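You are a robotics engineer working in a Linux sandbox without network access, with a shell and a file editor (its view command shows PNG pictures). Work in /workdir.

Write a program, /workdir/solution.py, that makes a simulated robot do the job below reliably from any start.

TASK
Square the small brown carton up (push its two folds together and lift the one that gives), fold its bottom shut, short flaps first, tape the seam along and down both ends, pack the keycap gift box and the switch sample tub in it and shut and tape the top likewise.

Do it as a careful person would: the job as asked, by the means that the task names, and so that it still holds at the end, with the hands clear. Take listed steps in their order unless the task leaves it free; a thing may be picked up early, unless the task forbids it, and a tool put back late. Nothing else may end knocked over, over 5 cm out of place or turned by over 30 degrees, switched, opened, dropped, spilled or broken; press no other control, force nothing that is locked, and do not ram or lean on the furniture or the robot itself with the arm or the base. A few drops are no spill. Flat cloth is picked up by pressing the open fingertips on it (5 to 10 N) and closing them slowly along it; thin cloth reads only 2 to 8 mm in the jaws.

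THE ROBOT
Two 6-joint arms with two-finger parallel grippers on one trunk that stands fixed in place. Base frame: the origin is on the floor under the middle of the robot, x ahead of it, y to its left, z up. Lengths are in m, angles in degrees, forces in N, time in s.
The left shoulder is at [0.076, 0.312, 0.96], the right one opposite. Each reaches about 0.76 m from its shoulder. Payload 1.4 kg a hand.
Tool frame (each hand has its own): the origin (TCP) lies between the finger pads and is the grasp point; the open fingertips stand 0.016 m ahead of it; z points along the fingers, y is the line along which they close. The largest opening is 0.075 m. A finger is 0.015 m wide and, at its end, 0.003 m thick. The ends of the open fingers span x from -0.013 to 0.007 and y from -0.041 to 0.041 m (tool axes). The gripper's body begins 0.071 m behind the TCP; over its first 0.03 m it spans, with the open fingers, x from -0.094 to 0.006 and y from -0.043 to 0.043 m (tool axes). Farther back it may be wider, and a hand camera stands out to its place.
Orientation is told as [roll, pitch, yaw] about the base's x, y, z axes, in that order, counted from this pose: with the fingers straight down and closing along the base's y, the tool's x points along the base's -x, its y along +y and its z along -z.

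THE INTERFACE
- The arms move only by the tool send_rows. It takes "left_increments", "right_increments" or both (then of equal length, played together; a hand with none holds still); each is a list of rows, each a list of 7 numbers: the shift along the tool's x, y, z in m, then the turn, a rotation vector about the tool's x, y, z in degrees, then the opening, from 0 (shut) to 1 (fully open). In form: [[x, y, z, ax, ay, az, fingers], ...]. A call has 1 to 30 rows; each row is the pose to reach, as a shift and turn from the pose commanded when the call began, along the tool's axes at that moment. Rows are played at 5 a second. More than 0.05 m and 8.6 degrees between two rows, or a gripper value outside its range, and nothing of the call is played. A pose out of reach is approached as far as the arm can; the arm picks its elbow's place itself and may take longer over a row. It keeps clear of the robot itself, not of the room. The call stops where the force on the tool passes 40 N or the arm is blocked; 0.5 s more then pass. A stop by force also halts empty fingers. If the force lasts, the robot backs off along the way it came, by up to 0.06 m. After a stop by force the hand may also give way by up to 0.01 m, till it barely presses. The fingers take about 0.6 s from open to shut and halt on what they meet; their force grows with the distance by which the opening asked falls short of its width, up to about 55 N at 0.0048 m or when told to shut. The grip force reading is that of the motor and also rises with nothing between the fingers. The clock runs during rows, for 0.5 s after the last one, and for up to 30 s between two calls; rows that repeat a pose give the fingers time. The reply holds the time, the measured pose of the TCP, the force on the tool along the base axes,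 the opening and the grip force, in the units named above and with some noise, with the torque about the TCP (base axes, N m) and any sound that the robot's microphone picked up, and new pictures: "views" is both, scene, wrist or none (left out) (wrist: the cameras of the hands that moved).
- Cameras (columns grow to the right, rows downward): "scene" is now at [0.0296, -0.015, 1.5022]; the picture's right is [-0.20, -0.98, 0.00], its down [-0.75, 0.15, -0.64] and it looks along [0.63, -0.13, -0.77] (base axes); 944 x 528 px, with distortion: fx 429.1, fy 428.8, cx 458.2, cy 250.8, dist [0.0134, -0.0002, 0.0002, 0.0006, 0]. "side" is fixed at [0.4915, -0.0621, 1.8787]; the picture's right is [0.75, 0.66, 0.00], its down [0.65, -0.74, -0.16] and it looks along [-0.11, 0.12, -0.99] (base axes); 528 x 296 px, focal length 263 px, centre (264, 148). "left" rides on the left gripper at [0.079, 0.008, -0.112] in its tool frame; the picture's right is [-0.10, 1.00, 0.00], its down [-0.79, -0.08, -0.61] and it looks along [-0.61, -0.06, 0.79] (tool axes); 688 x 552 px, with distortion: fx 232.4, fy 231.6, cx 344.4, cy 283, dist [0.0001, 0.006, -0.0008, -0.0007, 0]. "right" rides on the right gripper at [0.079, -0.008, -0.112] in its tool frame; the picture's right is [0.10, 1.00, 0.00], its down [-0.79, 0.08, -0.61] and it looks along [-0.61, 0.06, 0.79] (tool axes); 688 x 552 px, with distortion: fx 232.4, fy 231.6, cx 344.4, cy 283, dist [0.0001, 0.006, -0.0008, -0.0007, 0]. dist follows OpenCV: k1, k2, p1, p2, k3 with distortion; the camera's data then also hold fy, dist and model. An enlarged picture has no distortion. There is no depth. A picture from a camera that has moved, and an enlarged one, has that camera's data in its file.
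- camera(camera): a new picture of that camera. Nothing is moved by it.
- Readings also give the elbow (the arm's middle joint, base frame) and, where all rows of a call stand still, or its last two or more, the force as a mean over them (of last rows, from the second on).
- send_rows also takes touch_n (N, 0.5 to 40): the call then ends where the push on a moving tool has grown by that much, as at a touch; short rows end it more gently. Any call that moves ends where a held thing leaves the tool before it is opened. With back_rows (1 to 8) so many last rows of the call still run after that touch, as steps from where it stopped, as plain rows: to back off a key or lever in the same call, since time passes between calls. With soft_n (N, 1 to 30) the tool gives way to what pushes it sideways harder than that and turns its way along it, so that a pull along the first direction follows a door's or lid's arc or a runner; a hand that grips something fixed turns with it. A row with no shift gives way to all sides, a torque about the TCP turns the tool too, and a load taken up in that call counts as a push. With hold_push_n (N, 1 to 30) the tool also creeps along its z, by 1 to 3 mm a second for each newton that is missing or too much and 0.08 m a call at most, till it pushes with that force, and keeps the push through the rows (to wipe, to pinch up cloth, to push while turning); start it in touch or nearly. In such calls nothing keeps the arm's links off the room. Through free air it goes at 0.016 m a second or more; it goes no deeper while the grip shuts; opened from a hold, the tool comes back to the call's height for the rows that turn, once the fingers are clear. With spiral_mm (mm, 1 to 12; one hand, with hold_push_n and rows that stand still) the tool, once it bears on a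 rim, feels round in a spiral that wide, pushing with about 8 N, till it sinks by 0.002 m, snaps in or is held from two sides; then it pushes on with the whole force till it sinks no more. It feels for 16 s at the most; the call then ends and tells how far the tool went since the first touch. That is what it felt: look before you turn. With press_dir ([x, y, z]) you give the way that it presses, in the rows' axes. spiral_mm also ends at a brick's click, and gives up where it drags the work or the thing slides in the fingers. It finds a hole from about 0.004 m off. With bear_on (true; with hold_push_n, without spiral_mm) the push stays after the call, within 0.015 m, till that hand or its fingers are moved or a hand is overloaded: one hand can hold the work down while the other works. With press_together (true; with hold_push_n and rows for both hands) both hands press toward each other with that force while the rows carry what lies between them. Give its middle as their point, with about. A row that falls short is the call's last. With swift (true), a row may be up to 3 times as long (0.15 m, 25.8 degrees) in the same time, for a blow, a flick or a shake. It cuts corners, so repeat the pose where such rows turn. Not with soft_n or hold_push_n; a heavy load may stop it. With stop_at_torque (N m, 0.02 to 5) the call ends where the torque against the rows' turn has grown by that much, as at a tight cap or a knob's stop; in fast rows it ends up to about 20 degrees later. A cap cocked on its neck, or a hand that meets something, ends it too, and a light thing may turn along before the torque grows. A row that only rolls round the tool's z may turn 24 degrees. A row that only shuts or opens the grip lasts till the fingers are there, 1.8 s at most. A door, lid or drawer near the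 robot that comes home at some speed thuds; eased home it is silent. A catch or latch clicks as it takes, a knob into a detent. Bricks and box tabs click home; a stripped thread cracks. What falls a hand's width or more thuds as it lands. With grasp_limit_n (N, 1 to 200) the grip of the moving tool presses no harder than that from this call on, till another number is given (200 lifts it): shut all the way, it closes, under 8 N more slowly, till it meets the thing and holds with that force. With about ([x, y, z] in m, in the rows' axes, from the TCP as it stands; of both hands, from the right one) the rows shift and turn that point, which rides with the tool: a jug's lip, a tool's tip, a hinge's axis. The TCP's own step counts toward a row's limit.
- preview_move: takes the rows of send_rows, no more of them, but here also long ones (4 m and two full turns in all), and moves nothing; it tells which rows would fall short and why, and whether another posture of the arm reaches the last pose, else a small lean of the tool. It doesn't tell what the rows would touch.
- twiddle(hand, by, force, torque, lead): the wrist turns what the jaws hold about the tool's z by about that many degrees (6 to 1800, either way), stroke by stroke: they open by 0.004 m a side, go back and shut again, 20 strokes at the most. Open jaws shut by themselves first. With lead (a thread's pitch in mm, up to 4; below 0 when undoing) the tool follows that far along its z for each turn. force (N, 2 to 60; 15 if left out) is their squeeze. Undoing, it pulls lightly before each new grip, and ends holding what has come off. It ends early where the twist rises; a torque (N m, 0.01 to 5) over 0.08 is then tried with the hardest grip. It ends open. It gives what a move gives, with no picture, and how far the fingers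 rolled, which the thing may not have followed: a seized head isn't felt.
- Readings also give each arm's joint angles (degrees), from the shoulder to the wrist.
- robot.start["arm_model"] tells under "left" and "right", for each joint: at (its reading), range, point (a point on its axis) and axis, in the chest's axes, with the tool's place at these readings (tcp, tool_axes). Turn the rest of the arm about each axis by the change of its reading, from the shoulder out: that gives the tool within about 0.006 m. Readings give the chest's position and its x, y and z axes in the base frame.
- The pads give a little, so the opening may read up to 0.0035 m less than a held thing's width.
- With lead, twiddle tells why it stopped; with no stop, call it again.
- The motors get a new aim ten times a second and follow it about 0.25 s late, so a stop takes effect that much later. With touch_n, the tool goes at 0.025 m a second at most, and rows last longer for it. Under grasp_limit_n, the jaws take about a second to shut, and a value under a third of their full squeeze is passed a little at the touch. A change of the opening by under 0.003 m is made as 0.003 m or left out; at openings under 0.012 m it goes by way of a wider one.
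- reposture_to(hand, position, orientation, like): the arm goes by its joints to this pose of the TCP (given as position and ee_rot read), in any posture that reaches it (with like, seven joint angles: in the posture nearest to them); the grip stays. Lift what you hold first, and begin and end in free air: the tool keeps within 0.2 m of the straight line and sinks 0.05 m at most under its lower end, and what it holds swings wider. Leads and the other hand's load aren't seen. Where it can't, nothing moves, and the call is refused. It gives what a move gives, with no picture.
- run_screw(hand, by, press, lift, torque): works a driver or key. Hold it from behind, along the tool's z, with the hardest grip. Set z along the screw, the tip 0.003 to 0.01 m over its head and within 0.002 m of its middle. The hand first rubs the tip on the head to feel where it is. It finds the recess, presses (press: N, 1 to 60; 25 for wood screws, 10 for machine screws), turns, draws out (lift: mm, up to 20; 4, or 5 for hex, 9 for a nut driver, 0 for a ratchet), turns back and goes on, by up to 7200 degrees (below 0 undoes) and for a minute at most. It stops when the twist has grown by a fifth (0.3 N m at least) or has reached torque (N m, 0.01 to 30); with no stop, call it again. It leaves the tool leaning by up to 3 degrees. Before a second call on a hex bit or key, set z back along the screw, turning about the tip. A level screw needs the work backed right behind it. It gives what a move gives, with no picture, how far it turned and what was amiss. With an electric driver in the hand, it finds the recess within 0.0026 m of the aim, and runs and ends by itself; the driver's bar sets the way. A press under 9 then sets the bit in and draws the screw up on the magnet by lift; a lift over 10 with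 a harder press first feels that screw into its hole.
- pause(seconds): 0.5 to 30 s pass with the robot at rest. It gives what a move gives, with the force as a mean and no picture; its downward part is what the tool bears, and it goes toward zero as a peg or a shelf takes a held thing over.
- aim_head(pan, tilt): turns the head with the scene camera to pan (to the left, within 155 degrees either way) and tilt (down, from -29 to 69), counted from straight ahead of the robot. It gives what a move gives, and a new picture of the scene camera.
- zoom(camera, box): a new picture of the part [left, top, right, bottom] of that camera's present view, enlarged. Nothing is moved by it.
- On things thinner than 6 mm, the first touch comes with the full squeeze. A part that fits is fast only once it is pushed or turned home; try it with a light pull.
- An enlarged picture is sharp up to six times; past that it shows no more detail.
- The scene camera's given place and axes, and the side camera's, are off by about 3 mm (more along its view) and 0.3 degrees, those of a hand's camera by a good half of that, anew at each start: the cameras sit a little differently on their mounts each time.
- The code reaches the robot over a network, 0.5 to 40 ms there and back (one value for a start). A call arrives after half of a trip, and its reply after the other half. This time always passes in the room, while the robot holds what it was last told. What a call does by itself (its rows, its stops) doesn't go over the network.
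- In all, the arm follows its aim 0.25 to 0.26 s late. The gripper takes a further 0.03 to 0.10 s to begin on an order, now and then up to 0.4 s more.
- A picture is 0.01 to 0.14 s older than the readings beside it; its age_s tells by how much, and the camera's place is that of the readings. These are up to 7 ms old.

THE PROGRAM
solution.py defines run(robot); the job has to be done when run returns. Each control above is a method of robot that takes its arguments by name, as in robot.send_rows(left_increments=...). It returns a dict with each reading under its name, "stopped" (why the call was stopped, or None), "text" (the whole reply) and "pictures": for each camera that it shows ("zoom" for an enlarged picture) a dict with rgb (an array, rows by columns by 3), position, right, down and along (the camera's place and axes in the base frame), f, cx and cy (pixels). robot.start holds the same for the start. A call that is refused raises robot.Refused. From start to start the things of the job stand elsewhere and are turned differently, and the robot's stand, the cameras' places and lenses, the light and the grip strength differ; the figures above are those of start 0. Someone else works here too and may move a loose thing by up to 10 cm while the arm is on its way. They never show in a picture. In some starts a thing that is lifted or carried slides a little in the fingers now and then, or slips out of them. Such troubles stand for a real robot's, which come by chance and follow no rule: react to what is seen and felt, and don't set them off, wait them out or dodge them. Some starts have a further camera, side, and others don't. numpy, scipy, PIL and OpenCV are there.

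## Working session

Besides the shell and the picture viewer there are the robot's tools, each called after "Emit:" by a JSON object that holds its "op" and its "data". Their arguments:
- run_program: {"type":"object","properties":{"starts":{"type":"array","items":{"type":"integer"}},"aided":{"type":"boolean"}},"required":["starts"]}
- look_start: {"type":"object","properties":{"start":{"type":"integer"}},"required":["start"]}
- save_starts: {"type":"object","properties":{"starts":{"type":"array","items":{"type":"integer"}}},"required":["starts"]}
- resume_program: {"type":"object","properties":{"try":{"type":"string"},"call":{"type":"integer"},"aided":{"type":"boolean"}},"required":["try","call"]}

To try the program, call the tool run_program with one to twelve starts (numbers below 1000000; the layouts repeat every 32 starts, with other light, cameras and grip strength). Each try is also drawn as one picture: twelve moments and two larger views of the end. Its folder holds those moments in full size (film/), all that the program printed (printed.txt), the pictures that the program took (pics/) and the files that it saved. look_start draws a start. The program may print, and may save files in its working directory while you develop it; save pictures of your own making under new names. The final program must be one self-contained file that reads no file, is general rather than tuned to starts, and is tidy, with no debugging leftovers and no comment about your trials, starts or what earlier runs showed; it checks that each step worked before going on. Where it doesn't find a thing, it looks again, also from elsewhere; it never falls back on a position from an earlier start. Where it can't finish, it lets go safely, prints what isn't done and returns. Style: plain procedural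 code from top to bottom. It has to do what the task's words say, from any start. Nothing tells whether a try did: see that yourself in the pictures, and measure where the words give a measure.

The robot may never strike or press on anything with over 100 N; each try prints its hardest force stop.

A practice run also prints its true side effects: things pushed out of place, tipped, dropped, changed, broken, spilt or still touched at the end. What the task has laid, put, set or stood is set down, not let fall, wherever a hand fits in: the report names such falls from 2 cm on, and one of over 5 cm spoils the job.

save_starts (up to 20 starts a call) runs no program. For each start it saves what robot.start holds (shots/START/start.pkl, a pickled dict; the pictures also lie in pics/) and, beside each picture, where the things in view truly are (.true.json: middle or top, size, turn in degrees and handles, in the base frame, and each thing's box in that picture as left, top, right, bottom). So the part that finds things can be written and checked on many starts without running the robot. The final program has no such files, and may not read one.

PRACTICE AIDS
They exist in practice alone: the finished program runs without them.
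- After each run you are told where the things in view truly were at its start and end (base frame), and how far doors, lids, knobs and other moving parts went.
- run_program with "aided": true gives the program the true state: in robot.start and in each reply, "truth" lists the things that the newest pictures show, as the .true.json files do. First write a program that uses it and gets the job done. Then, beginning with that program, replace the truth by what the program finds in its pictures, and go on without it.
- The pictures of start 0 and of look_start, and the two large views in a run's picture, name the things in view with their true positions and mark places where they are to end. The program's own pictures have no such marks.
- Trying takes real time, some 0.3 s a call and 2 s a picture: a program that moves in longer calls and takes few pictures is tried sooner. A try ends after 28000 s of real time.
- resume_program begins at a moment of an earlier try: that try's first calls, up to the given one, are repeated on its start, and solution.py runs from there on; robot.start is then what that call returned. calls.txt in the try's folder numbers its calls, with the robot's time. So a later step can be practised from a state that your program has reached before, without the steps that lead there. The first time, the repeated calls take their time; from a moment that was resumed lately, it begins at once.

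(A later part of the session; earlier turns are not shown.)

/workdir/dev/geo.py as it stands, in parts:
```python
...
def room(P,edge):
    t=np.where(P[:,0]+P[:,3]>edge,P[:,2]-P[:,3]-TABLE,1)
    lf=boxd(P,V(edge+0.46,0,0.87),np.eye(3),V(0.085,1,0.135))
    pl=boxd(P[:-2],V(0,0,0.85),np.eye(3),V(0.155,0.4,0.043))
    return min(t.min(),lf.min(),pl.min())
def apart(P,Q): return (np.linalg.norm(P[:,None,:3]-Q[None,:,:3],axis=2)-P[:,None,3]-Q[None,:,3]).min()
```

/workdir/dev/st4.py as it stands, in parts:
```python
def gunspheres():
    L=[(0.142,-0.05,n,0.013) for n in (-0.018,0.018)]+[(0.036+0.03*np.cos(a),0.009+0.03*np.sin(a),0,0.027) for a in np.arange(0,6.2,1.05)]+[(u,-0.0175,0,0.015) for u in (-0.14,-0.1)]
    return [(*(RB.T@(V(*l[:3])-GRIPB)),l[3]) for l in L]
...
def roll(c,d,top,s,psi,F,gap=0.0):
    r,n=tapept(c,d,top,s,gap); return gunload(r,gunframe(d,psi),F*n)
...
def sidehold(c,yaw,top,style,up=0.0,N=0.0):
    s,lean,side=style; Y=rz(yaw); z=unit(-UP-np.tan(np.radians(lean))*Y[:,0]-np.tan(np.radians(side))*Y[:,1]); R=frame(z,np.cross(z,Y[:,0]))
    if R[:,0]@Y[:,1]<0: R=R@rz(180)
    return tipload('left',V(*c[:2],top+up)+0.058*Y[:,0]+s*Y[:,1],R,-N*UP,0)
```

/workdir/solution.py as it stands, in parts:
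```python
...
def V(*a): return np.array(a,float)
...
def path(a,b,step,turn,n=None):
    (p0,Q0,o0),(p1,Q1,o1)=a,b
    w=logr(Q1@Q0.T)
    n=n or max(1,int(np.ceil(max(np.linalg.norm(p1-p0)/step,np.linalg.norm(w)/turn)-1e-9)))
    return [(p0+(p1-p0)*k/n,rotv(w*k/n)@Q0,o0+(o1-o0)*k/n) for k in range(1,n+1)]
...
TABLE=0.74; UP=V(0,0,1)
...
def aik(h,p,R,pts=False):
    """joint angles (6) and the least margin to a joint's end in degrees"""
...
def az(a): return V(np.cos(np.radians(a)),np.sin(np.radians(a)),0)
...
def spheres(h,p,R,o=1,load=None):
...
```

```bash
cd /workdir/dev; for f in st1.py st2.py st3.py st4.py e7.py; do echo "#### $f"; cat $f; done
```

```text
#### st1.py
def theta():
    for n in ('left','right','back'):
        w=thing(f'small brown carton {n} wall')
        if w: return 180-w['now'] if n=='back' else w['now']
def onarc(A,ex,th,s,out):
    c,n=np.cos(np.radians(th)),np.sin(np.radians(th)); return A+(0.22+s*c+out*n)*ex+(0.0035+s*n-out*c)*UP,n*ex-c*UP
def crack(cc,yaw):
    Y=rz(yaw+90); ex=Y@V(0,-1,0); A=V(cc[0],cc[1],TABLE)-0.11*ex
    RL=Y@rpy(-33,0,0); RR=Y@rpy(16,0,0); l=A-0.007*ex; r=A+0.39*ex
    L=lambda p,F=(0,0,0): tipload('left',p,RL,F); R=lambda p,F=(0,0,0): tipload('right',p,RR,F)
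    both(jchain('left',[L(l+0.06*UP)]),jchain('right',[R(r+0.07*UP)]))
    both(chain('left',[L(l+0.015*UP)]),chain('right',[R(r+0.015*UP)]))
    both(chain('left',[L(l,-6*UP)],0.005),chain('right',[R(r,-1.5*UP)],0.005))
    zr=tipof('right')[2]-TABLE; r=r+(zr+0.0055)*UP; r1=r-0.026*ex; A=A-0.004*ex
    both(chain('left',[L(l,-12*UP+5*ex)],0.005),chain('right',[R(r),R(r1,-3*ex)],0.004))
    move('right',*R(r1+0.012*UP,-6*ex),step=0.005)
    both(chain('left',[L(l,-16*UP+15*ex)],0.005,2),chain('right',[R(r1+0.012*UP,-17*ex),R(r1+0.03*UP-0.003*ex,-17*ex)],0.005))
    PL=[];PR=[]
    for th in np.arange(14,31,2):
        f=np.interp(th,[13,24],[17,8]); PR.append(R(onarc(A,ex,th,0.15,0)[0]+zr*UP,-f*ex)); PL.append(L(l,-(8+0.4*f)*UP+0.9*f*ex))
    both(PL,PR); tshow('30',A,ex); look()
    if theta()<10 and 'Fake' not in str(type(S.robot)): raise RuntimeError('did not give')
    PR=[R(onarc(A,ex,th,0.15,0)[0]+zr*UP,-np.interp(th,[30,55],[8,4])*ex) for th in np.arange(33,58,3)]
    play({'right':PR}); tshow('57',A,ex); look()
    PR=[R(onarc(A,ex,th,0.15,0)[0]+zr*UP+np.interp(th,[10,30],[0.03,0])*ex,-2*ex) for th in np.arange(52,7,-4)]
    play({'right':PR}); look('rest')
    return A,Y
def fork(A,Y,th,up=0.0,back=0.0,N=0.0,tau=15):
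    ex=Y@V(0,-1,0); p=np.interp(th,[15,80],[3,20]); t=np.radians(tau); a=np.radians(max(th,90-tau)); g=0.075
    R=Y@rx(tau)@ry(-p)@R0; C=onarc(A,ex,th,0.15,0)[0]+0.0035*UP+0.003*np.sin(a)*ex
    low=C-(g*np.sin(t)-up)*(UP+ex/np.tan(a))+back*ex
    return tipload('right',low-g/2*(np.cos(t)*ex-np.sin(t)*UP),R,-np.interp(th,[15,45,70,110,130],[7,6,2,1.5,0])*ex*(back==0)-N*UP,1)
def fup(th): return np.interp(th,[17,40,60,95],[0.002,0.006,0.006,0.001])
def fN(th): return np.interp(th,[95,110,130],[0,4,3])
def erect(A,Y,th0,shift=0.12,top=140):
    ex=Y@V(0,-1,0); RL=Y@rpy(-36,0,0)
    PL=[];PR=[]
    for th in np.linspace(th0,110,40):
        a=A+shift*np.interp(th,[25,75],[0,1])*ex; f=np.interp(th,[15,45,70],[7,6,2])
        PR.append(fork(a,Y,th,fup(th),N=fN(th)))
        RL=Y@rpy(-np.interp(th,[70,105],[36,52]),0,0); PL.append(tipload('left',a+0.002*UP,RL,f*ex))
    p,R,o=fork(A,Y,th0,0.002,back=0.015)
    both(chain('left',[tipload('left',A-0.005*ex+0.002*UP,Y@rpy(-36,0,0))],0.01),chain('right',[(S.cmd['right'][0]+0.07*UP,R,0),(p+0.05*UP,R,1),(p,R,1)],0.015)); A=a
    both(chain('left',PL[:1],0.004),chain('right',PR[:1],0.004)); tshow('sq',A,ex); look()
    both(PL[:20],PR[:20]); tshow('mid',A,ex); look()
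    both(PL[20:],PR[20:]); tshow('110',A,ex); look()
    play({'left':chain('left',[tipload('left',A-0.05*ex+0.02*UP,RL),tipload('left',A-0.16*ex+0.10*UP,Y@rpy(-38,0,0))])}); look('left away')
    bend(A,Y,112,top)
    return A
def bend(A,Y,th0,top,hold=0):
    ex=Y@V(0,-1,0); P=[fork(A,Y,th,0,N=fN(th)) for th in np.arange(th0,top+0.1,2)]
    play({'right':P+P[-1:]*hold}); tshow('top',A,ex); look()
    play({'right':[fork(A,Y,th,np.interp(th,[90,115],[0.008,0])) for th in np.arange(top-2,64,-3)]}); look('rest')
def overbend(A,Y,th0,top,hold=0):
    play({'right':chain('right',[fork(A,Y,th0,0.008,back=0.01),fork(A,Y,th0,0,N=7)],0.005)}); bend(A,Y,th0,top,hold)
def lying():
    t=thing('small brown carton'); Y=rz(t['yaw']+90); return V(*t['centre'][:2],TABLE)-0.11*Y@V(0,-1,0),Y
#### st2.py
def pin(h,P,yaw,gap=0.0,F=0.0,W=0.0,dz=0.0):
    """shut fingertips on an end wall, at the axis through P"""
    sg=-1 if h=='left' else 1; Y=rz(yaw); inw=Y@V(0,sg,0); tip=P-(0.113+gap)*inw+sg*dz/2*UP
    p=np.clip((np.hypot(*(tip-SH[h])[:2])-0.25)*120+(tip[2]-0.82)*150,0,45)
    R=Y@ry(-p)@rz(-sg*12)@rx(sg*50)@R0
    return tipload(h,tip-0.007*R[:,0],R,F*inw+W*UP,0)
def hang(P0,y0,P1,y1,top,F=8,dz=0.0,wait=3):
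    pl=lambda f,step=0.03,**k:play({h:chain(h,f(h),step) for h in HANDS},**k)
    play({h:jchain(h,[pin(h,P0+0.1*UP,y0,0.05)]) for h in HANDS})
    pl(lambda h:[pin(h,P0,y0,0.025,dz=dz),pin(h,P0,y0,0.008,dz=dz)],0.02)
    pl(lambda h:[pin(h,P0,y0,F=F,dz=dz)],0.005); look('held'); [show('held',h) for h in HANDS]
    H=lambda h,P,y:pin(h,P,y,F=F,W=0.45,dz=dz); hi=V(*P1[:2],top)
    for k,z in ((0.3,0.6),(0.6,0.9),(1,1)):
        P=P0+(hi-P0)*V(k,k,z); pl(lambda h:[H(h,P,y0+(y1-y0)*k)],0.006 if k>0.5 else 0.012); look(f'up {P}')
    for i in range(wait): call('pause',seconds=0.8); look('wait')
    pl(lambda h:[H(h,P1-0.003*UP,y1)],0.005); look('down'); [show('down',h) for h in HANDS]
    pl(lambda h:[pin(h,P1,y1,0.012)],0.006); pl(lambda h:[pin(h,P1+0.08*UP,y1,0.05)]); look('free')
def onflap(K,M,b,beta,sg,o=0.0,deep=0.04,back=0.0):
    """jaws on the long flap whose crease is at K; M: the carton's axes; b: how far the flap is bent outward"""
    Fm=M@ry(b); z=Fm@V(0,-np.sin(np.radians(beta)),-np.cos(np.radians(beta)))
    return (K+deep*Fm[:,2]-back*z,frame(z,sg*np.cross(Fm[:,0],z)),o)
def standup(K0,y0,c1,y1,tall=0.176,bend=18):
    K1=c1+rz(y1)@V(0.075,0,tall); M0=rz(y0)@ry(-90); M1=rz(y1)
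    def plan(h,sg,beta,b0):
        g=lambda back,dz:onflap(K0+dz*UP,M0,b0,beta,sg,0.8,back=back)
        A=[g(0.08,0.02),g(0.06,-0.008),g(0,0.002)]; B=[]
        for k in np.linspace(0,1,9):
            M=rz(y0+(y1-y0)*k)@ry(np.interp(k,[0,1],[-90+b0,0])); K=K0+(K1-K0)*k-0.03*np.sin(np.pi*k)*V(1,0,0)
            low=min((M@V(x,0,z))[2] for x in (0,-0.15) for z in (-tall,0.075))
            B.append(onflap(V(K[0],K[1],TABLE+0.025-low),M,0,beta,sg))
        C=[onflap(K1-0.002*UP,M1,0,beta,sg),onflap(K1-0.002*UP,M1,bend,beta,sg),onflap(K1,M1,3,beta,sg,0.8),onflap(K1,M1,3,beta,sg,0.8,back=0.075)]
        return A,B,C
    opts=[(h,sg,beta,b0) for h in HANDS for sg in (-1,1) for beta in (-40,-30,-20,0,20,30,40) for b0 in (10,18,26)]
    score=lambda o:min(12,min(aik(o[0],*w[:2])[1] for part in plan(*o) for w in part))-0.05*(abs(o[2])+o[3])
    o=max(opts,key=score); h=o[0]; A,B,C=plan(*o); print(o,score(o))
    travel(h,*A[0]); play({h:chain(h,A[1:],0.02)}); look('at')
    move(h,o=0,grasp_limit_n=20); show('grip',h); look('grip')
    play({h:chain(h,B,0.02)}); look('over')
    play({h:chain(h,C[:1],0.008)}); look('down'); show('down',h)
    play({h:chain(h,C[1:2],0.008,4)}); look('bent'); show('down',h)
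    play({h:chain(h,[(*C[1][:2],0.5)]+C[2:])}); look('free')
#### st3.py
def upright():
    t=thing('small brown carton'); Y=rz(t['yaw']+90); th=np.radians(theta())
    return V(*t['centre'][:2],TABLE)+0.0768*Y@V(np.sin(th),-np.cos(th),0)-0.0*UP,t['yaw']+90
def onfold(h,H,inw,style,a,rho,out=0.0,F=0.0):
    """shut fingertips on the outside of a flap (hinge H, folding toward inw) that stands at angle a"""
    leans,sides,turn=style; al=np.cross(UP,inw); s,k=np.sin(np.radians(a)),np.cos(np.radians(a)); n=-k*inw+s*UP
    lean,side=(np.tan(np.radians(np.interp(a,[0,90,150],v))) for v in (leans,sides))
    z=unit(-UP+lean*inw+side*al); R=leaned(h,H+rho*(s*inw+k*UP)+out*n,frame(z,rz(turn)@-inw),14)
    tip=H+rho*(s*inw+k*UP)+(0.002+out+0.01*abs(R[:,0]@n)+0.002*abs(R[:,1]@n))*n
    return tipload(h,tip+0.003*R[:,0],R,-F*n,0)
def fold(H,inw,st,top,hold,rho,Fmax):
    on=lambda h,a,**k:onfold(h,H[h],inw[h],st[h],a,np.interp(a,[30,90],rho),**k)
    for h in HANDS: travel(h,*onfold(h,H[h],inw[h],st[h],0,0.10,0.035))
    play({h:chain(h,[onfold(h,H[h],inw[h],st[h],0,0.06,0.025)],0.02) for h in HANDS})
    print('apart',min(apart(*[spheres(h,*on(h,a)) for h in HANDS]) for a in (70,90,top)))
    for A in np.array_split(np.linspace(-12,top,26),2):
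        r=play({h:chain(h,[on(h,a,F=np.interp(a,[0,10,top],[0,1.5,Fmax])) for a in A]) for h in HANDS}); look(f'to {A[-1]:.0f}'); [show('',h) for h in HANDS]
        if r['stopped']: raise RuntimeError('stopped')
    if hold: call('pause',seconds=hold)
    a0=max(30,top-90); P={h:chain(h,[on(h,a,out=0.015*(top-a)/(top-a0)) for a in np.linspace(top,a0,10)]) for h in HANDS}
    play({h:P[h]+path(P[h][-1],(P[h][-1][0]-0.04*P[h][-1][1][:,2],*P[h][-1][1:]),0.02,5) for h in HANDS}); look('rest')
def shorts(c,yaw,zc):
    Y=rz(yaw); c=V(*c[:2],zc-0.003); st=((34,32,17),(0,0,0),0)
    fold({'left':c+0.11*Y[:,1],'right':c-0.11*Y[:,1]},{'left':-Y[:,1],'right':Y[:,1]},{'left':st,'right':st},152,10,(0.055,0.05),4)
def drag(c0,y0,c1,y1,zc,lift):
    def plan(side,beta):
        at=lambda c,y,dz=0,o=0,back=0:onflap(V(*c[:2],zc+dz)+side*0.0768*az(y),rz(y),0,beta,1,o,back=back)
        return [at(c0,y0,0,0.8,0.075),at(c0,y0,0,0.8)],[at(c0,y0,lift),*[at(c0+(c1-c0)*k,y0+(y1-y0)*k,lift) for k in (0.25,0.5,0.75,1)],at(c1,y1)],[at(c1,y1,0,0.8),at(c1,y1,0,0.8,0.09)]
    opts=[(s,b) for s in (-1,1) for b in (25,30,35,40,45)]
    score=lambda o:min(10,min(aik('left',*w[:2])[1] for part in plan(*o) for w in part))-0.1*o[1]
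    o=max(opts,key=score); print(o,score(o)); A,B,C=plan(*o)
    travel('left',*A[0]); move('left',*A[1],step=0.02); move('left',o=0,grasp_limit_n=25); show('grip','left'); look('grip')
    play({'left':chain('left',B,0.012,4)}); look('there'); play({'left':chain('left',C[:1]*3+C,0.025)}); look('free')
def longs(c,yaw,zc):
    Y=rz(yaw); c=V(*c[:2],zc+0.001)
    fold({'left':c+0.0768*Y[:,0]+0.015*Y[:,1],'right':c-0.0768*Y[:,0]-0.015*Y[:,1]},{'left':-Y[:,0],'right':Y[:,0]},{'left':((15,12,0),(40,30,0),90),'right':((18,14,0),(0,0,0),-90)},90,0,(0.055,0.044),5)
def holder(c,yaw,zc,s,up=0.0,N=0.0,p=35,o=1.0):
    Y=rz(yaw); R=Y@rz(-90)@ry(-p)@R0
    return tipload('left',V(*c[:2],zc+0.005+up)+s*Y[:,1]-0.007*R[:,0],R,-N*UP,o)
def shut(c,yaw,zc):
    tall=zc+0.075-TABLE; boxes((c+tall/2*UP,yaw,(0.08,0.115,tall/2)))
    shorts(c,yaw,zc)
    if not DRY(): c,yaw=upright()
    boxes((c+tall/2*UP,yaw,(0.08,0.115,tall/2))); travel('right',V(0.25,-0.42,1.02),rpy(0,-15,0))
    W=V(S.edge+0.155,-0.11,TABLE); drag(c,yaw,W,54,zc,0.012 if zc>0.9 else 0.002); c,yaw=(W,54) if DRY() else upright()
    boxes((c+tall/2*UP,yaw,(0.08,0.115,tall/2))); longs(c,yaw,zc); hold1(c,yaw,zc)
def hold1(c,yaw,zc):
    tall=zc+0.075-TABLE
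    if not DRY(): c,yaw=upright()
    boxes((c+(tall-0.018)/2*UP,yaw,(0.075,0.11,(tall-0.018)/2))); travel('right',V(0.3,-0.38,1.02),rpy(0,-15,0))
    travel('left',*holder(c,yaw,zc,0.07,0.065))
    play({'left':chain('left',[holder(c,yaw,zc,0.07,0.0,9)],0.006)+[holder(c,yaw,zc,0.07,0.0,9,o=o) for o in (0.9,0.75,0.6,0.5)]}); move('left',*holder(c,yaw,zc,0.07,-0.004,16,o=0.5),n=4); look('held'); show('','left')
def DRY(): return 'Fake' in str(type(S.robot))
#### st4.py
def gunspheres():
    L=[(0.142,-0.05,n,0.013) for n in (-0.018,0.018)]+[(0.036+0.03*np.cos(a),0.009+0.03*np.sin(a),0,0.027) for a in np.arange(0,6.2,1.05)]+[(u,-0.0175,0,0.015) for u in (-0.14,-0.1)]
    return [(*(RB.T@(V(*l[:3])-GRIPB)),l[3]) for l in L]
def takegun():
    g=thing('teal tape gun'); Gm=rz(g['yaw']); c=np.array(g['centre']); p=c+Gm@V(-0.07,-0.0175,-0.003); R=Gm@rpy(0,-28,0); piv=c+Gm@ROLL
    T=max(range(20,91,5),key=lambda T:min(10,min(aik('right',piv+rz(T)@Gm@(GRIPB-ROLL)+z*UP,rz(T)@Gm@RB)[1] for z in (0,0.09)))-0.01*T); print('turn',T)
    travel('right',p+0.06*UP,R,0.6); move('right',p,step=0.02); move('right',o=0,grasp_limit_n=200); show('grip','right')
    play({'right':chain('right',[(piv+rz(a)@(p-piv)+0.003*UP,rz(a)@R) for a in np.linspace(0,T,12)]+[(piv+rz(T)@(p-piv),rz(T)@R)])})
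    move('right',o=0.6); p1,R1=S.cmd['right']; G2=rz(T)@Gm; c2=piv-G2@ROLL; p2=c2+G2@GRIPB; R2=G2@RB
    move('right',p1-0.07*R1[:,2]); S.boxes['teal tape gun']=(c2,G2,V(0.155,0.063,0.029)); travel('right',p2+0.07*UP,R2)
    pic=call('aim_head',pan=-25,tilt=52)['pictures']['scene']; gunstat(); print('expected',c2,g['yaw']+T)
    move('right',p2,step=0.015); move('right',o=0); show('gripB','right')
    move('right',p2+0.08*UP,step=0.015); show('lift','right'); S.boxes.pop('teal tape gun'); S.load['right']=gunspheres()
def tapept(c,d,top,s,gap=0.0):
    """roller's middle and the pressing direction after s along the way: 0 at the top of the first end"""
    r=0.012+gap; q=0.012*np.pi/2; L=0.227; A=V(*c[:2],top)-L/2*d; B=A+L*d
    a=np.clip(s/q,0,1)*90+np.clip((s-q-L)/q,0,1)*90; n=np.cos(np.radians(a))*d-np.sin(np.radians(a))*UP
    return A+min(s,0)*UP+np.clip(s-q,0,L)*d-max(s-2*q-L,0)*UP-r*n,n
def roll(c,d,top,s,psi,F,gap=0.0):
    r,n=tapept(c,d,top,s,gap); return gunload(r,gunframe(d,psi),F*n)
def trueroller():
    g=thing('teal tape gun'); c=np.array(g['centre']); h=unit(np.array(g['handles'][0])-c); n=(meas('right')[1]@RB.T)[:,2]; n=unit(n-h*(h@n))
    a=np.degrees(np.arctan2(-0.0167,-0.0933)); u=rotv(-a*n)@h; return c+0.142*u-0.05*np.cross(n,u),u
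def tshow2(tag,c,d,top,cam='scene'):
    pic=look(tag,cam)
    if 'Fake' in str(type(S.robot)): return pic,V(0,0,0)
    r,u=trueroller(); side=np.cross(UP,d); f=lambda p:f'{p@d*1000:.0f},{p@side*1000:.0f},{p[2]*1000:.0f}'; o=V(*c[:2],top); F=np.array(S.r['right_wrist_force']); FL=np.array(S.r['left_wrist_force'])
    print(f"    roller {f(r-o)} read {f(rollerof()-o)} psi {np.degrees(np.arctan2(-u@d,-u[2])):.0f} F {f(F/1000)} FL {f(FL/1000)}",[t['name'] for t in S.truth if 'tape' in t['name'] and 'gun' not in t['name']])
    return pic,r-rollerof()
def sidehold(c,yaw,top,style,up=0.0,N=0.0):
    s,lean,side=style; Y=rz(yaw); z=unit(-UP-np.tan(np.radians(lean))*Y[:,0]-np.tan(np.radians(side))*Y[:,1]); R=frame(z,np.cross(z,Y[:,0]))
    if R[:,0]@Y[:,1]<0: R=R@rz(180)
    return tipload('left',V(*c[:2],top+up)+0.058*Y[:,0]+s*Y[:,1],R,-N*UP,0)
#### e7.py
def run(robot):
    init(robot)
    try:
        look(); c,yaw=upright(); zc=TABLE+0.176; tall=0.251; boxes((c+tall/2*UP,yaw,(0.08,0.115,tall/2)))
        longs(c,yaw,zc); hold1(c,yaw,zc)
        if not DRY() and thing('small brown carton back bottom flap')['now']<85: return
        c,yaw=upright() if not DRY() else (V(S.edge+0.155,-0.11,TABLE),54)
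        boxes((c+0.09*UP,yaw,(0.078,0.113,0.09))); d=az(yaw+90); top=0.919
        takegun()
        travel('right',*roll(c,d,top,-0.06,0,0,0.035),step=0.025,turn=5); call('aim_head',pan=-15,tilt=50); tshow2('hover',c,d,top)
    finally:
        save()
```

```bash
cd /workdir/dev; cat res.py mk.sh dry.py mont.py off.py; ls ../runs | tail -8; ls ../runs/050_start18
```

```text
"""res.py RUN CALL: append the commanded state at that call to solution.py (follows resumed runs back)"""
import sys
from off import *
def fulllog(run):
    d=rundir(run); L=pickle.load(open(d+'/log.pkl','rb')); src=open(d+'/solution.py').read()
    import re; m=re.search(r'^#FROM (\S+) (\d+)',src,re.M)
    if m: L=fulllog(m.group(1))[:int(m.group(2))]+L
    return L
def state(run,call):
    s=int(rundir(run).split('start')[-1]); st=pickle.load(open(f'/workdir/shots/{s%32}/start.pkl','rb'))
    cmd={h:[np.array(st[h+'_position']),rpy(*st[h+'_ee_rot']),1] for h in HANDS}
    for f in glob.glob(f'/workdir/shots/{s%32}/pics/*.true.json'): KNOWN.update({t['name']:t for t in json.load(open(f))['things']})
    for n,name,kw,r,dt in fulllog(run)[:call]:
        KNOWN.update({t['name']:t for t in r.get('truth') or []})
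        st.update(r)
        if name!='send_rows': continue
        for h in HANDS:
            w=kw.get(h+'_increments')
            if not w: continue
            p,R,o=cmd[h]; cmd[h]=[p+R@w[-1][:3],R@rotv(w[-1][3:6]),w[-1][6]]
            if r['stopped'] or h+' hand out of reach' in r['text']: cmd[h][:2]=np.array(r[h+'_position']),rpy(*r[h+'_ee_rot'])
    return st,cmd
if __name__=='__main__':
    st,cmd=state(sys.argv[1],int(sys.argv[2]))
    open('/workdir/solution.py','a').write(f"\n#FROM {sys.argv[1]} {sys.argv[2]}\nRESUME={ {h:(c[0].tolist(),logr(c[1]).tolist(),c[2]) for h,c in cmd.items()} }\nKNOWN0={ {k:v for k,v in KNOWN.items() if 'shirt' not in k} }\n")
#!/bin/bash
# usage: mk.sh file1 file2 ... -> solution.py
cd /workdir/dev; cat "$@" > ../solution.py; python3 -m py_compile ../solution.py
"""Kinematic dry run of solution.py: dry.py START  or  dry.py RUN CALL (state from that run's log)"""
import sys,runpy,json,copy,io,contextlib
from off import *
class Refused(Exception): pass
class Fake:
    Refused=Refused
    def __init__(s,st): s.start=st; s.r=dict(st); s.n=0; s.pose={h:(np.array(st[h+'_position']),rpy(*st[h+'_ee_rot'])) for h in HANDS}; s.t=0; s.trace=[]
    def rep(s):
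        s.n+=1; r=dict(s.r); r['text']='t: 0'; r['t']=round(s.t,1)
        for h in HANDS:
            r[h+'_position']=list(s.pose[h][0]); r[h+'_ee_rot']=list(to_rpy(s.pose[h][1])); q=aik(h,*s.pose[h])[0]; r[h+'_joint angles']=list(np.insert(q,2,0))
        r['pictures']=dict(s.start['pictures']); r['pictures']['zoom']=r['pictures']['scene']; return r
    def send_rows(s,**k):
        for h in HANDS:
            rows=k.get(h+'_increments')
            if rows is None: continue
            assert 1<=len(rows)<=30
            p,R=s.pose[h]; a=np.zeros(3); A=np.eye(3); f=3 if k.get('swift') else 1
            for w in rows:
                b=np.array(w[:3]); B=rotv(w[3:6])
                if np.linalg.norm(b-a)>0.05*f or np.linalg.norm(logr(B@A.T))>8.6*f: raise Refused('step too long')
                a,A=b,B; s.trace.append((h,p+R@a,R@A,w[6]))
            s.pose[h]=(p+R@a,R@A); s.r[h+'_opening']=w[6]*0.075; n=len(rows)
        s.t+=n*0.2+0.5
        return s.rep()
    def reposture_to(s,hand,position,orientation,**k): s.pose[hand]=(np.array(position),rpy(*orientation)); return s.rep()
    def __getattr__(s,n): return lambda **k: s.rep()
if len(sys.argv)==2:
    n=sys.argv[1]; st=pickle.load(open(f'/workdir/shots/{n}/start.pkl','rb')); T={}
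    for f in glob.glob(f'/workdir/shots/{n}/pics/*.true.json'):
        for t in json.load(open(f))['things']: T[t['name']]=t
    st['truth']=list(T.values())
else:
    from res import state
    st,cmd=state(sys.argv[1],int(sys.argv[2]))
os.chdir('/workdir/tmp'); f=Fake(st); buf=io.StringIO()
try:
    with contextlib.redirect_stdout(buf): runpy.run_path('/workdir/solution.py')['run'](f)
    print('dry ok',f.n,'calls',round(f.t),'s; margins',{h:round(min([aik(*t[:3])[1] for t in f.trace if t[0]==h] or [99])) for h in HANDS})
except Exception as e:
    import traceback; print('\n'.join(buf.getvalue().split('\n')[-4:])); print(''.join(l for l in traceback.format_exc().splitlines(True) if 'solution' in l),repr(e)); sys.exit(1)
import sys,glob,os
from PIL import Image, ImageDraw
# usage: mont.py run|last cols width pattern...
run=sys.argv[1]
d=sorted(glob.glob('/workdir/runs/*'),key=lambda s:int(os.path.basename(s).split('_')[0]))
n=run.split('_'); d=d[-1] if run=='last' else [x for x in d if int(os.path.basename(x).split('_')[0])==int(n[0]) and (len(n)==1 or x.endswith('start'+n[1]))][0]
cols=int(sys.argv[2]); w=int(sys.argv[3]); fs=[]
for p in sys.argv[4:]:
    fs+=sorted(glob.glob(d+'/'+(p if '/' in p else 'pics/'+p+'*.png')))
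ims=[Image.open(f).convert('RGB') for f in fs]
ims=[i.resize((w,int(i.height*w/i.width)),Image.LANCZOS) for i in ims]
rows=[ims[i:i+cols] for i in range(0,len(ims),cols)]
W=Image.new('RGB',(w*cols,sum(max(i.height for i in r) for r in rows))); y=0; k=0
for r in rows:
    for j,i in enumerate(r):
        D=ImageDraw.Draw(i); D.rectangle([0,0,90,12],fill=(0,0,0)); D.text((2,0),os.path.basename(fs[k])[:-4],fill=(255,255,0)); k+=1
        W.paste(i,(j*w,y))
    y+=max(i.height for i in r)
W.save('/workdir/tmp/m.jpg',quality=88); print(d,len(fs),W.size)
from lib0 import *
st=pickle.load(open('/workdir/shots/0/start.pkl','rb')); M=st['arm_model']
import glob,os
def rundir(n):
    d=sorted(glob.glob('/workdir/runs/*'),key=lambda s:int(os.path.basename(s).split('_')[0]))
    if n=='last': return d[-1]
    n=str(n).split('_'); return [x for x in d if int(os.path.basename(x).split('_')[0])==int(n[0]) and (len(n)==1 or x.endswith('start'+n[1]))][0]
def pic(n,name): return loadpic(rundir(n)+'/pics/'+name)
def rect(p,o,a,b,ra,rb,res=0.0005,grid=0.02):
    A=np.arange(ra[0],ra[1],res); B=np.arange(rb[1],rb[0],-res)
    P=np.array(o)+A[None,:,None]*np.array(a)+B[:,None,None]*np.array(b)
    u=project(p,P).astype(np.float32)
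    im=cv2.remap(p['rgb'],u[...,0],u[...,1],cv2.INTER_LINEAR)
    if grid:
        ov=im.copy()
        for x in np.arange(np.ceil(ra[0]/grid)*grid,ra[1],grid):
            c=int((x-ra[0])/res); cv2.line(ov,(c,0),(c,len(B)),(255,255,255),1); cv2.putText(im,f'{x*1000:.0f}',(c+2,10),0,0.35,(255,255,0)); cv2.putText(ov,f'{x*1000:.0f}',(c+2,10),0,0.35,(255,255,0))
        for y in np.arange(np.ceil(rb[0]/grid)*grid,rb[1],grid):
            c=int((rb[1]-y)/res); cv2.line(ov,(0,c),(len(A),c),(255,255,255),1); cv2.putText(im,f'{y*1000:.0f}',(0,c-2),0,0.35,(255,255,0)); cv2.putText(ov,f'{y*1000:.0f}',(0,c-2),0,0.35,(255,255,0))
        im=cv2.addWeighted(im,0.75,ov,0.25,0)
    return im
def out(im): cv2.imwrite('/workdir/tmp/m.jpg',im[:,:,::-1],[1,90])
043_start18
044_start18
045_start18
046_start18
047_start18
048_start18
049_start18
050_start18
calls.txt
film
film.png
log.pkl
pics
printed.txt
solution.py
```

```bash
cd /workdir/runs; for r in 046 047; do echo "### $r"; sed -n '/^def run(robot)/,/^#FROM/p' ${r}_start18/solution.py; cat ${r}_start18/printed.txt | cut -c1-260; done; cd ../dev; python3 mont.py 50_18 2 640 'film/*1[12]*' ; ls ../runs/050_start18/film ../runs/050_start18/pics | tail -30
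```

```text
### 046
def run(robot):
    init(robot)
    try:
        look(); c,yaw=upright(); zc=TABLE+0.176; d=az(yaw+90); top=0.919
        pic,e=tshow2('hover',c,d,top); cc=c-e; tp=top-e[2]; print(e)
        go=lambda *W,step=0.005:play({'right':chain('right',[roll(cc,d,tp,*w) for w in W],step,3)})
        go((-0.06,-5,0,0.01)); pic,e=tshow2('near',c,d,top); cc=c-e; tp=top-e[2]
        go((-0.06,-5,2)); tshow2('2',c,d,top)
        go((-0.06,-5,6)); tshow2('6',c,d,top)
        go((-0.03,-5,6)); tshow2('-30',c,d,top)
        go((0,-5,6)); tshow2('0',c,d,top)
        go(*[(s,0,6) for s in (0.005,0.01,0.015,0.02)],(0.04,0,7)); pic,_=tshow2('40',c,d,top)
        go((0.11,0,7)); pic,_=tshow2('110',c,d,top); zoom_at('scene',pic,tapept(c,d,top,0.05)[0],80); look('','right'); look('','left')
    finally:
        save()

#FROM 45_18 128
[1]  C=406,-70,866 y-42 t90 Kbf=90.4 Fbf=90.4 Lbf=97.4 Rbf=91.6 Ktf=1.0 Kw=90.6 Lw=89.4 Rw=89.4
[2] hover C=406,-70,866 y-42 t90 Kbf=90.4 Fbf=90.4 Lbf=97.4 Rbf=91.6 Ktf=1.0 Kw=90.6 Lw=89.4 Rw=89.4
    roller -132,5,-48 read -153,-1,-58 psi -17 F -3,-2,-4 FL 0,0,19 []
[-0.0193  0.0098  0.0095]
[4] near C=406,-70,866 y-42 t90 Kbf=90.4 Fbf=90.4 Lbf=97.4 Rbf=91.6 Ktf=1.0 Kw=90.6 Lw=89.4 Rw=89.4
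    roller -136,-3,-60 read -158,-8,-67 psi -12 F -4,-2,-3 FL 0,-0,19 []
[6] 2 C=406,-70,866 y-42 t90 Kbf=90.4 Fbf=90.5 Lbf=97.4 Rbf=91.7 Ktf=1.0 Kw=90.6 Lw=89.4 Rw=89.4
    roller -126,-1,-57 read -145,-6,-65 psi -12 F 0,2,-6 FL 0,-0,20 []
[8] 6 C=406,-70,866 y-42 t90 Kbf=90.4 Fbf=90.5 Lbf=97.4 Rbf=91.9 Ktf=1.0 Kw=90.6 Lw=89.4 Rw=89.4
    roller -126,-0,-59 read -140,-5,-65 psi -12 F -8,-1,-3 FL 0,-0,20 []
   >> heard: rip
[10] -30 C=406,-70,866 y-42 t90 Kbf=90.4 Fbf=90.5 Lbf=97.4 Rbf=92.1 Ktf=1.0 Kw=90.6 Lw=89.4 Rw=89.4
    roller -127,4,-33 read -140,-2,-40 psi -11 F -1,3,-8 FL 1,0,20 []
   >> heard: rip
[12] 0 C=406,-70,866 y-42 t90 Kbf=90.5 Fbf=90.5 Lbf=97.4 Rbf=93.2 Ktf=1.0 Kw=90.6 Lw=89.4 Rw=89.4
    roller -116,0,7 read -132,-5,-3 psi -14 F 1,7,3 FL 1,-0,21 []
   >> heard: rip
[14] 40 C=406,-70,866 y-42 t90 Kbf=90.6 Fbf=90.7 Lbf=97.4 Rbf=95.2 Ktf=0.9 Kw=90.6 Lw=89.4 Rw=89.4
    roller -79,1,10 read -102,-2,2 psi -10 F -3,-2,7 FL -0,-1,19 []
   >> heard: rip, rip
[16] 110 C=406,-70,866 y-42 t90 Kbf=90.6 Fbf=90.7 Lbf=97.4 Rbf=95.5 Ktf=1.0 Kw=90.6 Lw=89.4 Rw=89.4
    roller -26,-3,10 read -46,-7,6 psi -6 F -2,-3,7 FL -0,-0,19 []
[18]  C=406,-70,866 y-42 t90 Kbf=90.6 Fbf=90.7 Lbf=97.4 Rbf=95.5 Ktf=1.0 Kw=90.6 Lw=89.4 Rw=89.4
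[19]  C=406,-70,866 y-42 t90 Kbf=90.6 Fbf=90.7 Lbf=97.4 Rbf=95.5 Ktf=1.0 Kw=90.6 Lw=89.4 Rw=89.4
### 047
def run(robot):
    init(robot)
    try:
        look(); c,yaw=upright(); zc=TABLE+0.176; d=az(yaw+90); top=0.919; S.load['right']=gunspheres(); boxes((c+0.09*UP,yaw,(0.078,0.113,0.088))); S.boxes.pop('teal tape gun',0)
        e=V(-0.0185,0.0105,0.007); cc=c-e; tp=top-e[2]
        go=lambda *W,step=0.005:play({'right':chain('right',[roll(cc,d,tp,*w) for w in W],step,3)})
        go((0.13,0,7)); tshow2('130',c,d,top)
        play({'left':chain('left',[holder(c,yaw,zc,0.07,0.012,0,o=0.5),holder(c,yaw,zc,0.10,0.03,0,o=0.3)],0.01)}); tshow2('let go',c,d,top)
        st=(0.0,42,35); travel('left',*sidehold(c,yaw,top,st,0.025)); move('left',*sidehold(c,yaw,top,st,0,16),step=0.008); tshow2('side',c,d,top)
        go((0.18,10,7),(0.235,35,7)); tshow2('235',c,d,top)
        go((0.246,45,7),(0.252,50,7),(0.258,55,6),(0.265,58,6)); tshow2('265',c,d,top)
        go((0.29,58,6)); tshow2('290',c,d,top)
        go((0.32,58,6)); pic,_=tshow2('320',c,d,top); zoom_at('scene',pic,tapept(c,d,top,0.25)[0],80)
        for psi in (45,35,25,15): go((0.32,psi,6)); tshow2(f'psi {psi}',c,d,top)
        go((0.32,15,0,0.03)); pic,_=tshow2('off',c,d,top); zoom_at('scene',pic,tapept(c,d,top,0.25)[0],80)
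    finally:
        save()

#FROM 46_18 147
[1]  C=406,-70,866 y-42 t90 Kbf=90.6 Fbf=90.7 Lbf=97.4 Rbf=95.5 Ktf=1.0 Kw=90.6 Lw=89.4 Rw=89.4
   >> heard: rip
[3] 130 C=406,-70,866 y-42 t90 Kbf=90.6 Fbf=90.7 Lbf=97.4 Rbf=95.6 Ktf=0.9 Kw=90.6 Lw=89.4 Rw=89.4
    roller -7,-4,10 read -25,-8,6 psi -6 F -2,-1,6 FL -0,0,19 []
[5] let go C=406,-70,866 y-42 t90 Kbf=90.6 Fbf=90.7 Lbf=97.4 Rbf=95.6 Ktf=0.9 Kw=90.6 Lw=89.4 Rw=89.4
    roller -5,-6,10 read -24,-8,6 psi -6 F -2,-2,6 FL -4,-1,1 []
[8] side C=403,-73,866 y-42 t90 Kbf=90.6 Fbf=90.7 Lbf=97.4 Rbf=95.5 Ktf=-1.6 Ftf=3.0 Kw=90.6 Lw=89.4 Rw=89.4
    roller -4,-3,9 read -22,-7,6 psi -6 F -1,0,5 FL 2,-3,25 []
   >> the left forearm leant on something, up to 4 N
   >> heard: rip
[11] 235 C=402,-74,866 y-42 t90 Kbf=90.6 Fbf=90.7 Lbf=97.4 Rbf=95.5 Ktf=-3.3 Ftf=4.6 Kw=90.6 Lw=89.4 Rw=89.4
    roller 72,-9,11 read 65,-12,24 psi 34 F -5,-0,10 FL 4,-1,23 []
   >> the left forearm leant on something, up to 27 N
[13] 265 C=403,-73,866 y-42 t90 Kbf=90.6 Fbf=90.7 Lbf=97.4 Rbf=95.5 Ktf=-2.3 Ftf=3.7 Kw=90.6 Lw=89.4 Rw=89.4
    roller 89,58,13 read 54,49,37 psi 32 F -28,6,20 FL 3,-0,22 []
   >> the left forearm leant on something, up to 28 N
   >> stopped in row 4 (right hand): the force on the tool passed its limit at 42 N (the readings are from after the stop); the commanded pose is now the measured one
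[15] 290 C=405,-71,866 y-42 t90 Kbf=90.6 Fbf=90.7 Lbf=97.4 Rbf=95.5 Ftf=0.8 Kw=90.6 Lw=89.4 Rw=89.4
    roller 81,66,14 read 57,57,32 psi 33 F -6,7,6 FL -0,0,1 []
   >> the left forearm leant on something, up to 27 N
[17] 320 C=408,-65,866 y-43 t90 Kbf=90.6 Fbf=90.7 Lbf=97.4 Rbf=95.2 Ktf=3.2 Ftf=-1.8 Kw=90.6 Lw=89.4 Rw=89.4
    roller 44,81,14 read 36,32,13 psi 87 F 3,-1,6 FL 2,2,3 []
[20] psi 45 C=407,-66,866 y-43 t90 Kbf=90.6 Fbf=90.7 Lbf=97.4 Rbf=95.1 Ktf=1.9 Kw=90.6 Lw=89.4 Rw=89.4
    roller 41,79,12 read 28,14,8 psi 72 F 4,-0,6 FL 1,1,3 []
[22] psi 35 C=406,-67,866 y-43 t90 Kbf=90.6 Fbf=90.7 Lbf=97.4 Rbf=95.0 Ktf=1.0 Kw=90.6 Lw=89.4 Rw=89.4
    roller 38,81,11 read 21,-1,3 psi 60 F 3,-2,9 FL 0,1,2 []
[24] psi 25 C=406,-68,866 y-43 t90 Kbf=90.6 Fbf=90.7 Lbf=97.4 Rbf=94.9 Ktf=0.7 Ftf=0.6 Kw=90.6 Lw=89.4 Rw=89.4
    roller 36,80,11 read 14,-14,-2 psi 47 F -1,-0,7 FL 1,1,3 []
   >> the left forearm leant on something, up to 6 N
[26] psi 15 C=403,-71,866 y-43 t90 Kbf=90.6 Fbf=90.7 Lbf=97.4 Rbf=94.8 Ktf=-0.7 Ftf=3.8 Kw=90.6 Lw=89.4 Rw=89.4
    roller 35,83,11 read 12,-25,-13 psi 37 F 0,1,4 FL 1,-0,2 []
   >> the left forearm leant on something, up to 4 N
   >> heard: snap
[28] off C=405,-68,866 y-43 t90 Kbf=90.6 Fbf=90.7 Lbf=97.4 Rbf=94.6 Ktf=1.6 Ftf=1.3 Kw=90.6 Lw=89.4 Rw=89.4
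    roller 145,116,-24 read 131,-1,-66 psi 21 F -2,3,-5 FL 1,-1,4 []
/workdir/runs/050_start18 2 (1280, 400)
02_91s.png
03_102s.png
04_123s.png
05_139s.png
06_149s.png
07_155s.png
08_166s.png
09_183s.png
10_199s.png
11_199s.png

../runs/050_start18/pics:
083_scene.json
083_scene.png
084_scene.json
084_scene.png
089_scene.json
089_scene.png
091_scene.json
091_scene.png
093_scene.json
093_scene.png
099_scene.json
099_scene.png
108_scene.json
108_scene.png
115_scene.json
115_scene.png
116_scene.json
116_scene.png
```

```bash
cd /workdir/runs/050_start18; tail -5 calls.txt | cut -c1-200; head -3 calls.txt | cut -c1-200; cat printed.txt | cut -c1-220 | tail -20; ls film
```

```text
87 187.2 s send_rows
88 194.0 s send_rows
89 197.7 s send_rows
90 198.8 s aim_head
91 198.9 s camera
1 4.2 s send_rows
2 5.2 s send_rows
3 7.1 s send_rows
[1]  C=387,-169,866 y-36 t90 Kbf=0.6 Lbf=94.2 Rbf=96.6 Ftf=1.0 Kw=90.8 Lw=89.2 Rw=89.2
apart 0.023026958247992866
[6] to 37 C=389,-169,866 y-33 t90 Kbf=22.3 Fbf=24.0 Lbf=94.2 Rbf=96.6 Ftf=0.8 Kw=92.6 Lw=87.4 Rw=87.4
[6]  l p=447,-40,976 d=13.0,11.8,4.1 dR=2,-4,2 F=-3,9,6 o=0.0
[6]  r p=407,-162,976 d=-12.7,-10.4,-1.6 dR=-2,3,1 F=-4,-6,4 o=0.0
[8] to 90 C=389,-169,866 y-33 t90 Kbf=87.9 Fbf=83.8 Lbf=94.2 Rbf=96.6 Ftf=1.2 Kw=92.6 Lw=87.4 Rw=87.4
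[8]  l p=434,-64,935 d=8.7,-9.6,10.2 dR=-3,-2,0 F=-4,2,4 o=0.4
[8]  r p=422,-141,936 d=3.3,9.0,7.6 dR=3,-1,0 F=1,0,7 o=0.0
[10] rest C=389,-169,866 y-33 t90 Kbf=43.5 Fbf=41.4 Lbf=94.2 Rbf=96.6 Ftf=1.2 Kw=92.6 Lw=87.4 Rw=87.4
[15] held C=390,-168,866 y-33 t90 Kbf=90.5 Fbf=90.4 Lbf=94.2 Rbf=96.6 Ktf=1.0 Kw=92.6 Lw=87.4 Rw=87.4
[15]  l p=365,-62,926 d=25.3,-28.8,26.8 dR=-8,-7,1 F=-1,-0,22 o=37.6
turn 35
[18] grip r p=484,-529,766 d=-1.1,-2.0,0.0 dR=-1,0,0 F=1,-0,1 o=21.8
 gun ([0.566, -0.528, 0.769], 32.0, 0, [[0.496, -0.593, 0.769]]) []
expected [ 0.5667 -0.5244  0.769 ] 38.0
[25] gripB r p=543,-566,771 d=0.8,0.3,2.0 dR=-0,-0,1 F=5,-5,0 o=21.8
[26] lift r p=537,-568,842 d=-4.6,-2.6,-7.0 dR=-1,2,0 F=-4,2,-5 o=21.8
[30] hover C=390,-168,866 y-33 t90 Kbf=90.5 Fbf=90.4 Lbf=94.2 Rbf=96.6 Ktf=1.0 Kw=92.6 Lw=87.4 Rw=87.4
    roller -140,3,-46 read -164,0,-57 psi -6 F -1,1,-3 FL 3,0,22 []
00_43s.png
01_74s.png
02_91s.png
03_102s.png
04_123s.png
05_139s.png
06_149s.png
07_155s.png
08_166s.png
09_183s.png
10_199s.png
11_199s.png
```

View /workdir/tmp/m.jpg

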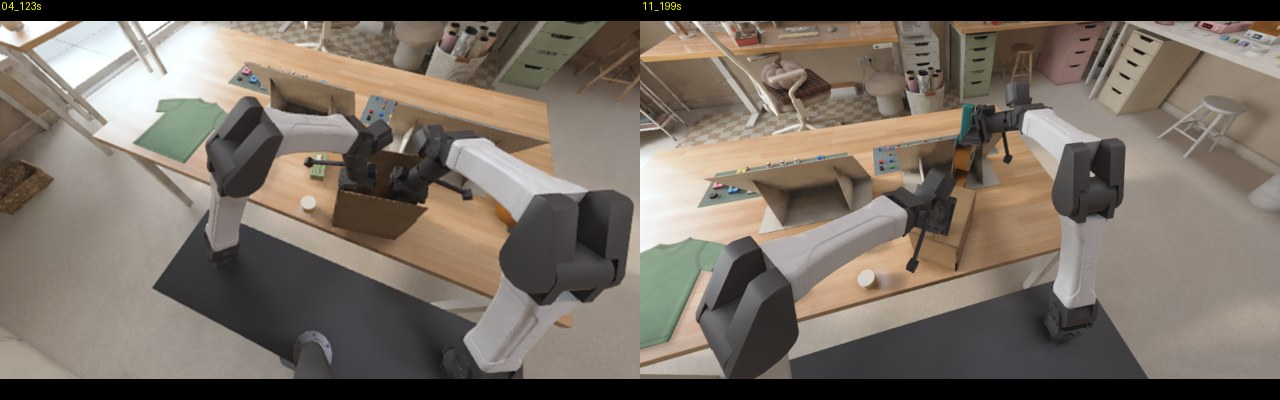

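```bash
cd /workdir/dev; cat > /workdir/tmp/t1.py <<'E'
import sys; sys.path.insert(0,'/workdir/dev')
from off import *
for f in ('st1','st2','st3','st4'): exec(open(f'/workdir/dev/{f}.py').read())
c=V(0.434,-0.105,TABLE); yaw=57; d=az(yaw+90); top=0.919; e=V(-0.021,0.0105,0.008); cc=c-e; tp=top-e[2]
G=gunspheres()
way=[(0.13,0,7),(0.18,10,7),(0.235,35,7),(0.246,45,7),(0.252,50,7),(0.258,55,6),(0.265,56,6),(0.29,56,6),(0.32,56,6),(0.32,35,6),(0.32,15,6)]
R=[roll(cc,d,tp,*w) for w in way]
print([round(aik('right',*r[:2])[1]) for r in R])
RS=[spheres('right',*r[:2],0.3,G) for r in R]
print('room',[round(room(P)*1000) for P in RS])
res=[]
for s in (-0.06,-0.03,0,0.02,0.04,0.06,0.08):
  for lean in (35,45,55,62):
    for side in (-30,-15,0,15,30,45,55):
        L=sidehold(c,yaw,top,(s,lean,side),0,16); m=aik('left',*L[:2])[1]
        LS=spheres('left',*L[:2],0)
        res.append((min(apart(LS,P) for P in RS),m,room(LS),s,lean,side,[round(apart(LS,P)*1000) for P in RS]))
for r in sorted([r for r in res if r[1]>3],reverse=True)[:12]: print([round(x,3) for x in r[:6]],r[6])
E
python3 /workdir/tmp/t1.py
```

```text
[44, 58, 45, 40, 37, 35, 33, 29, 25, 32, 40]
room [108, 153, 144, 107, 85, 65, 61, 61, 61, 128, 146]
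[np.float64(0.06), np.float64(20.689), np.float64(0.031), -0.06, 62, 45] [69, 88, 116, 104, 102, 100, 99, 98, 101, 94, 60]
[np.float64(0.057), np.float64(39.446), np.float64(0.132), 0.08, 62, 45] [120, 85, 65, 58, 73, 80, 88, 84, 78, 68, 57]
[np.float64(0.056), np.float64(46.657), np.float64(0.133), 0.08, 55, 45] [126, 87, 65, 56, 72, 78, 85, 82, 80, 68, 62]
[np.float64(0.055), np.float64(50.395), np.float64(0.123), 0.08, 55, 55] [140, 94, 64, 55, 65, 68, 71, 70, 67, 59, 69]
[np.float64(0.055), np.float64(50.588), np.float64(0.123), 0.06, 55, 55] [122, 81, 62, 55, 65, 71, 74, 71, 69, 58, 58]
[np.float64(0.054), np.float64(42.186), np.float64(0.127), 0.08, 62, 55] [131, 90, 63, 54, 70, 78, 84, 83, 78, 70, 67]
[np.float64(0.051), np.float64(42.418), np.float64(0.126), 0.06, 62, 55] [115, 78, 61, 56, 69, 75, 83, 78, 70, 61, 51]
[np.float64(0.051), np.float64(56.701), np.float64(0.127), 0.08, 45, 45] [135, 91, 57, 51, 59, 64, 66, 64, 63, 51, 52]
[np.float64(0.05), np.float64(44.735), np.float64(0.122), 0.08, 55, 30] [111, 82, 70, 63, 76, 83, 89, 86, 80, 69, 50]
[np.float64(0.048), np.float64(32.859), np.float64(0.056), -0.06, 55, 45] [65, 75, 99, 93, 89, 88, 88, 91, 100, 84, 48]
[np.float64(0.048), np.float64(38.472), np.float64(0.101), 0.08, 62, 30] [108, 82, 72, 67, 79, 87, 93, 88, 80, 68, 48]
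[np.float64(0.047), np.float64(46.822), np.float64(0.131), 0.06, 55, 45] [110, 77, 64, 58, 71, 76, 83, 79, 73, 62, 47]
```

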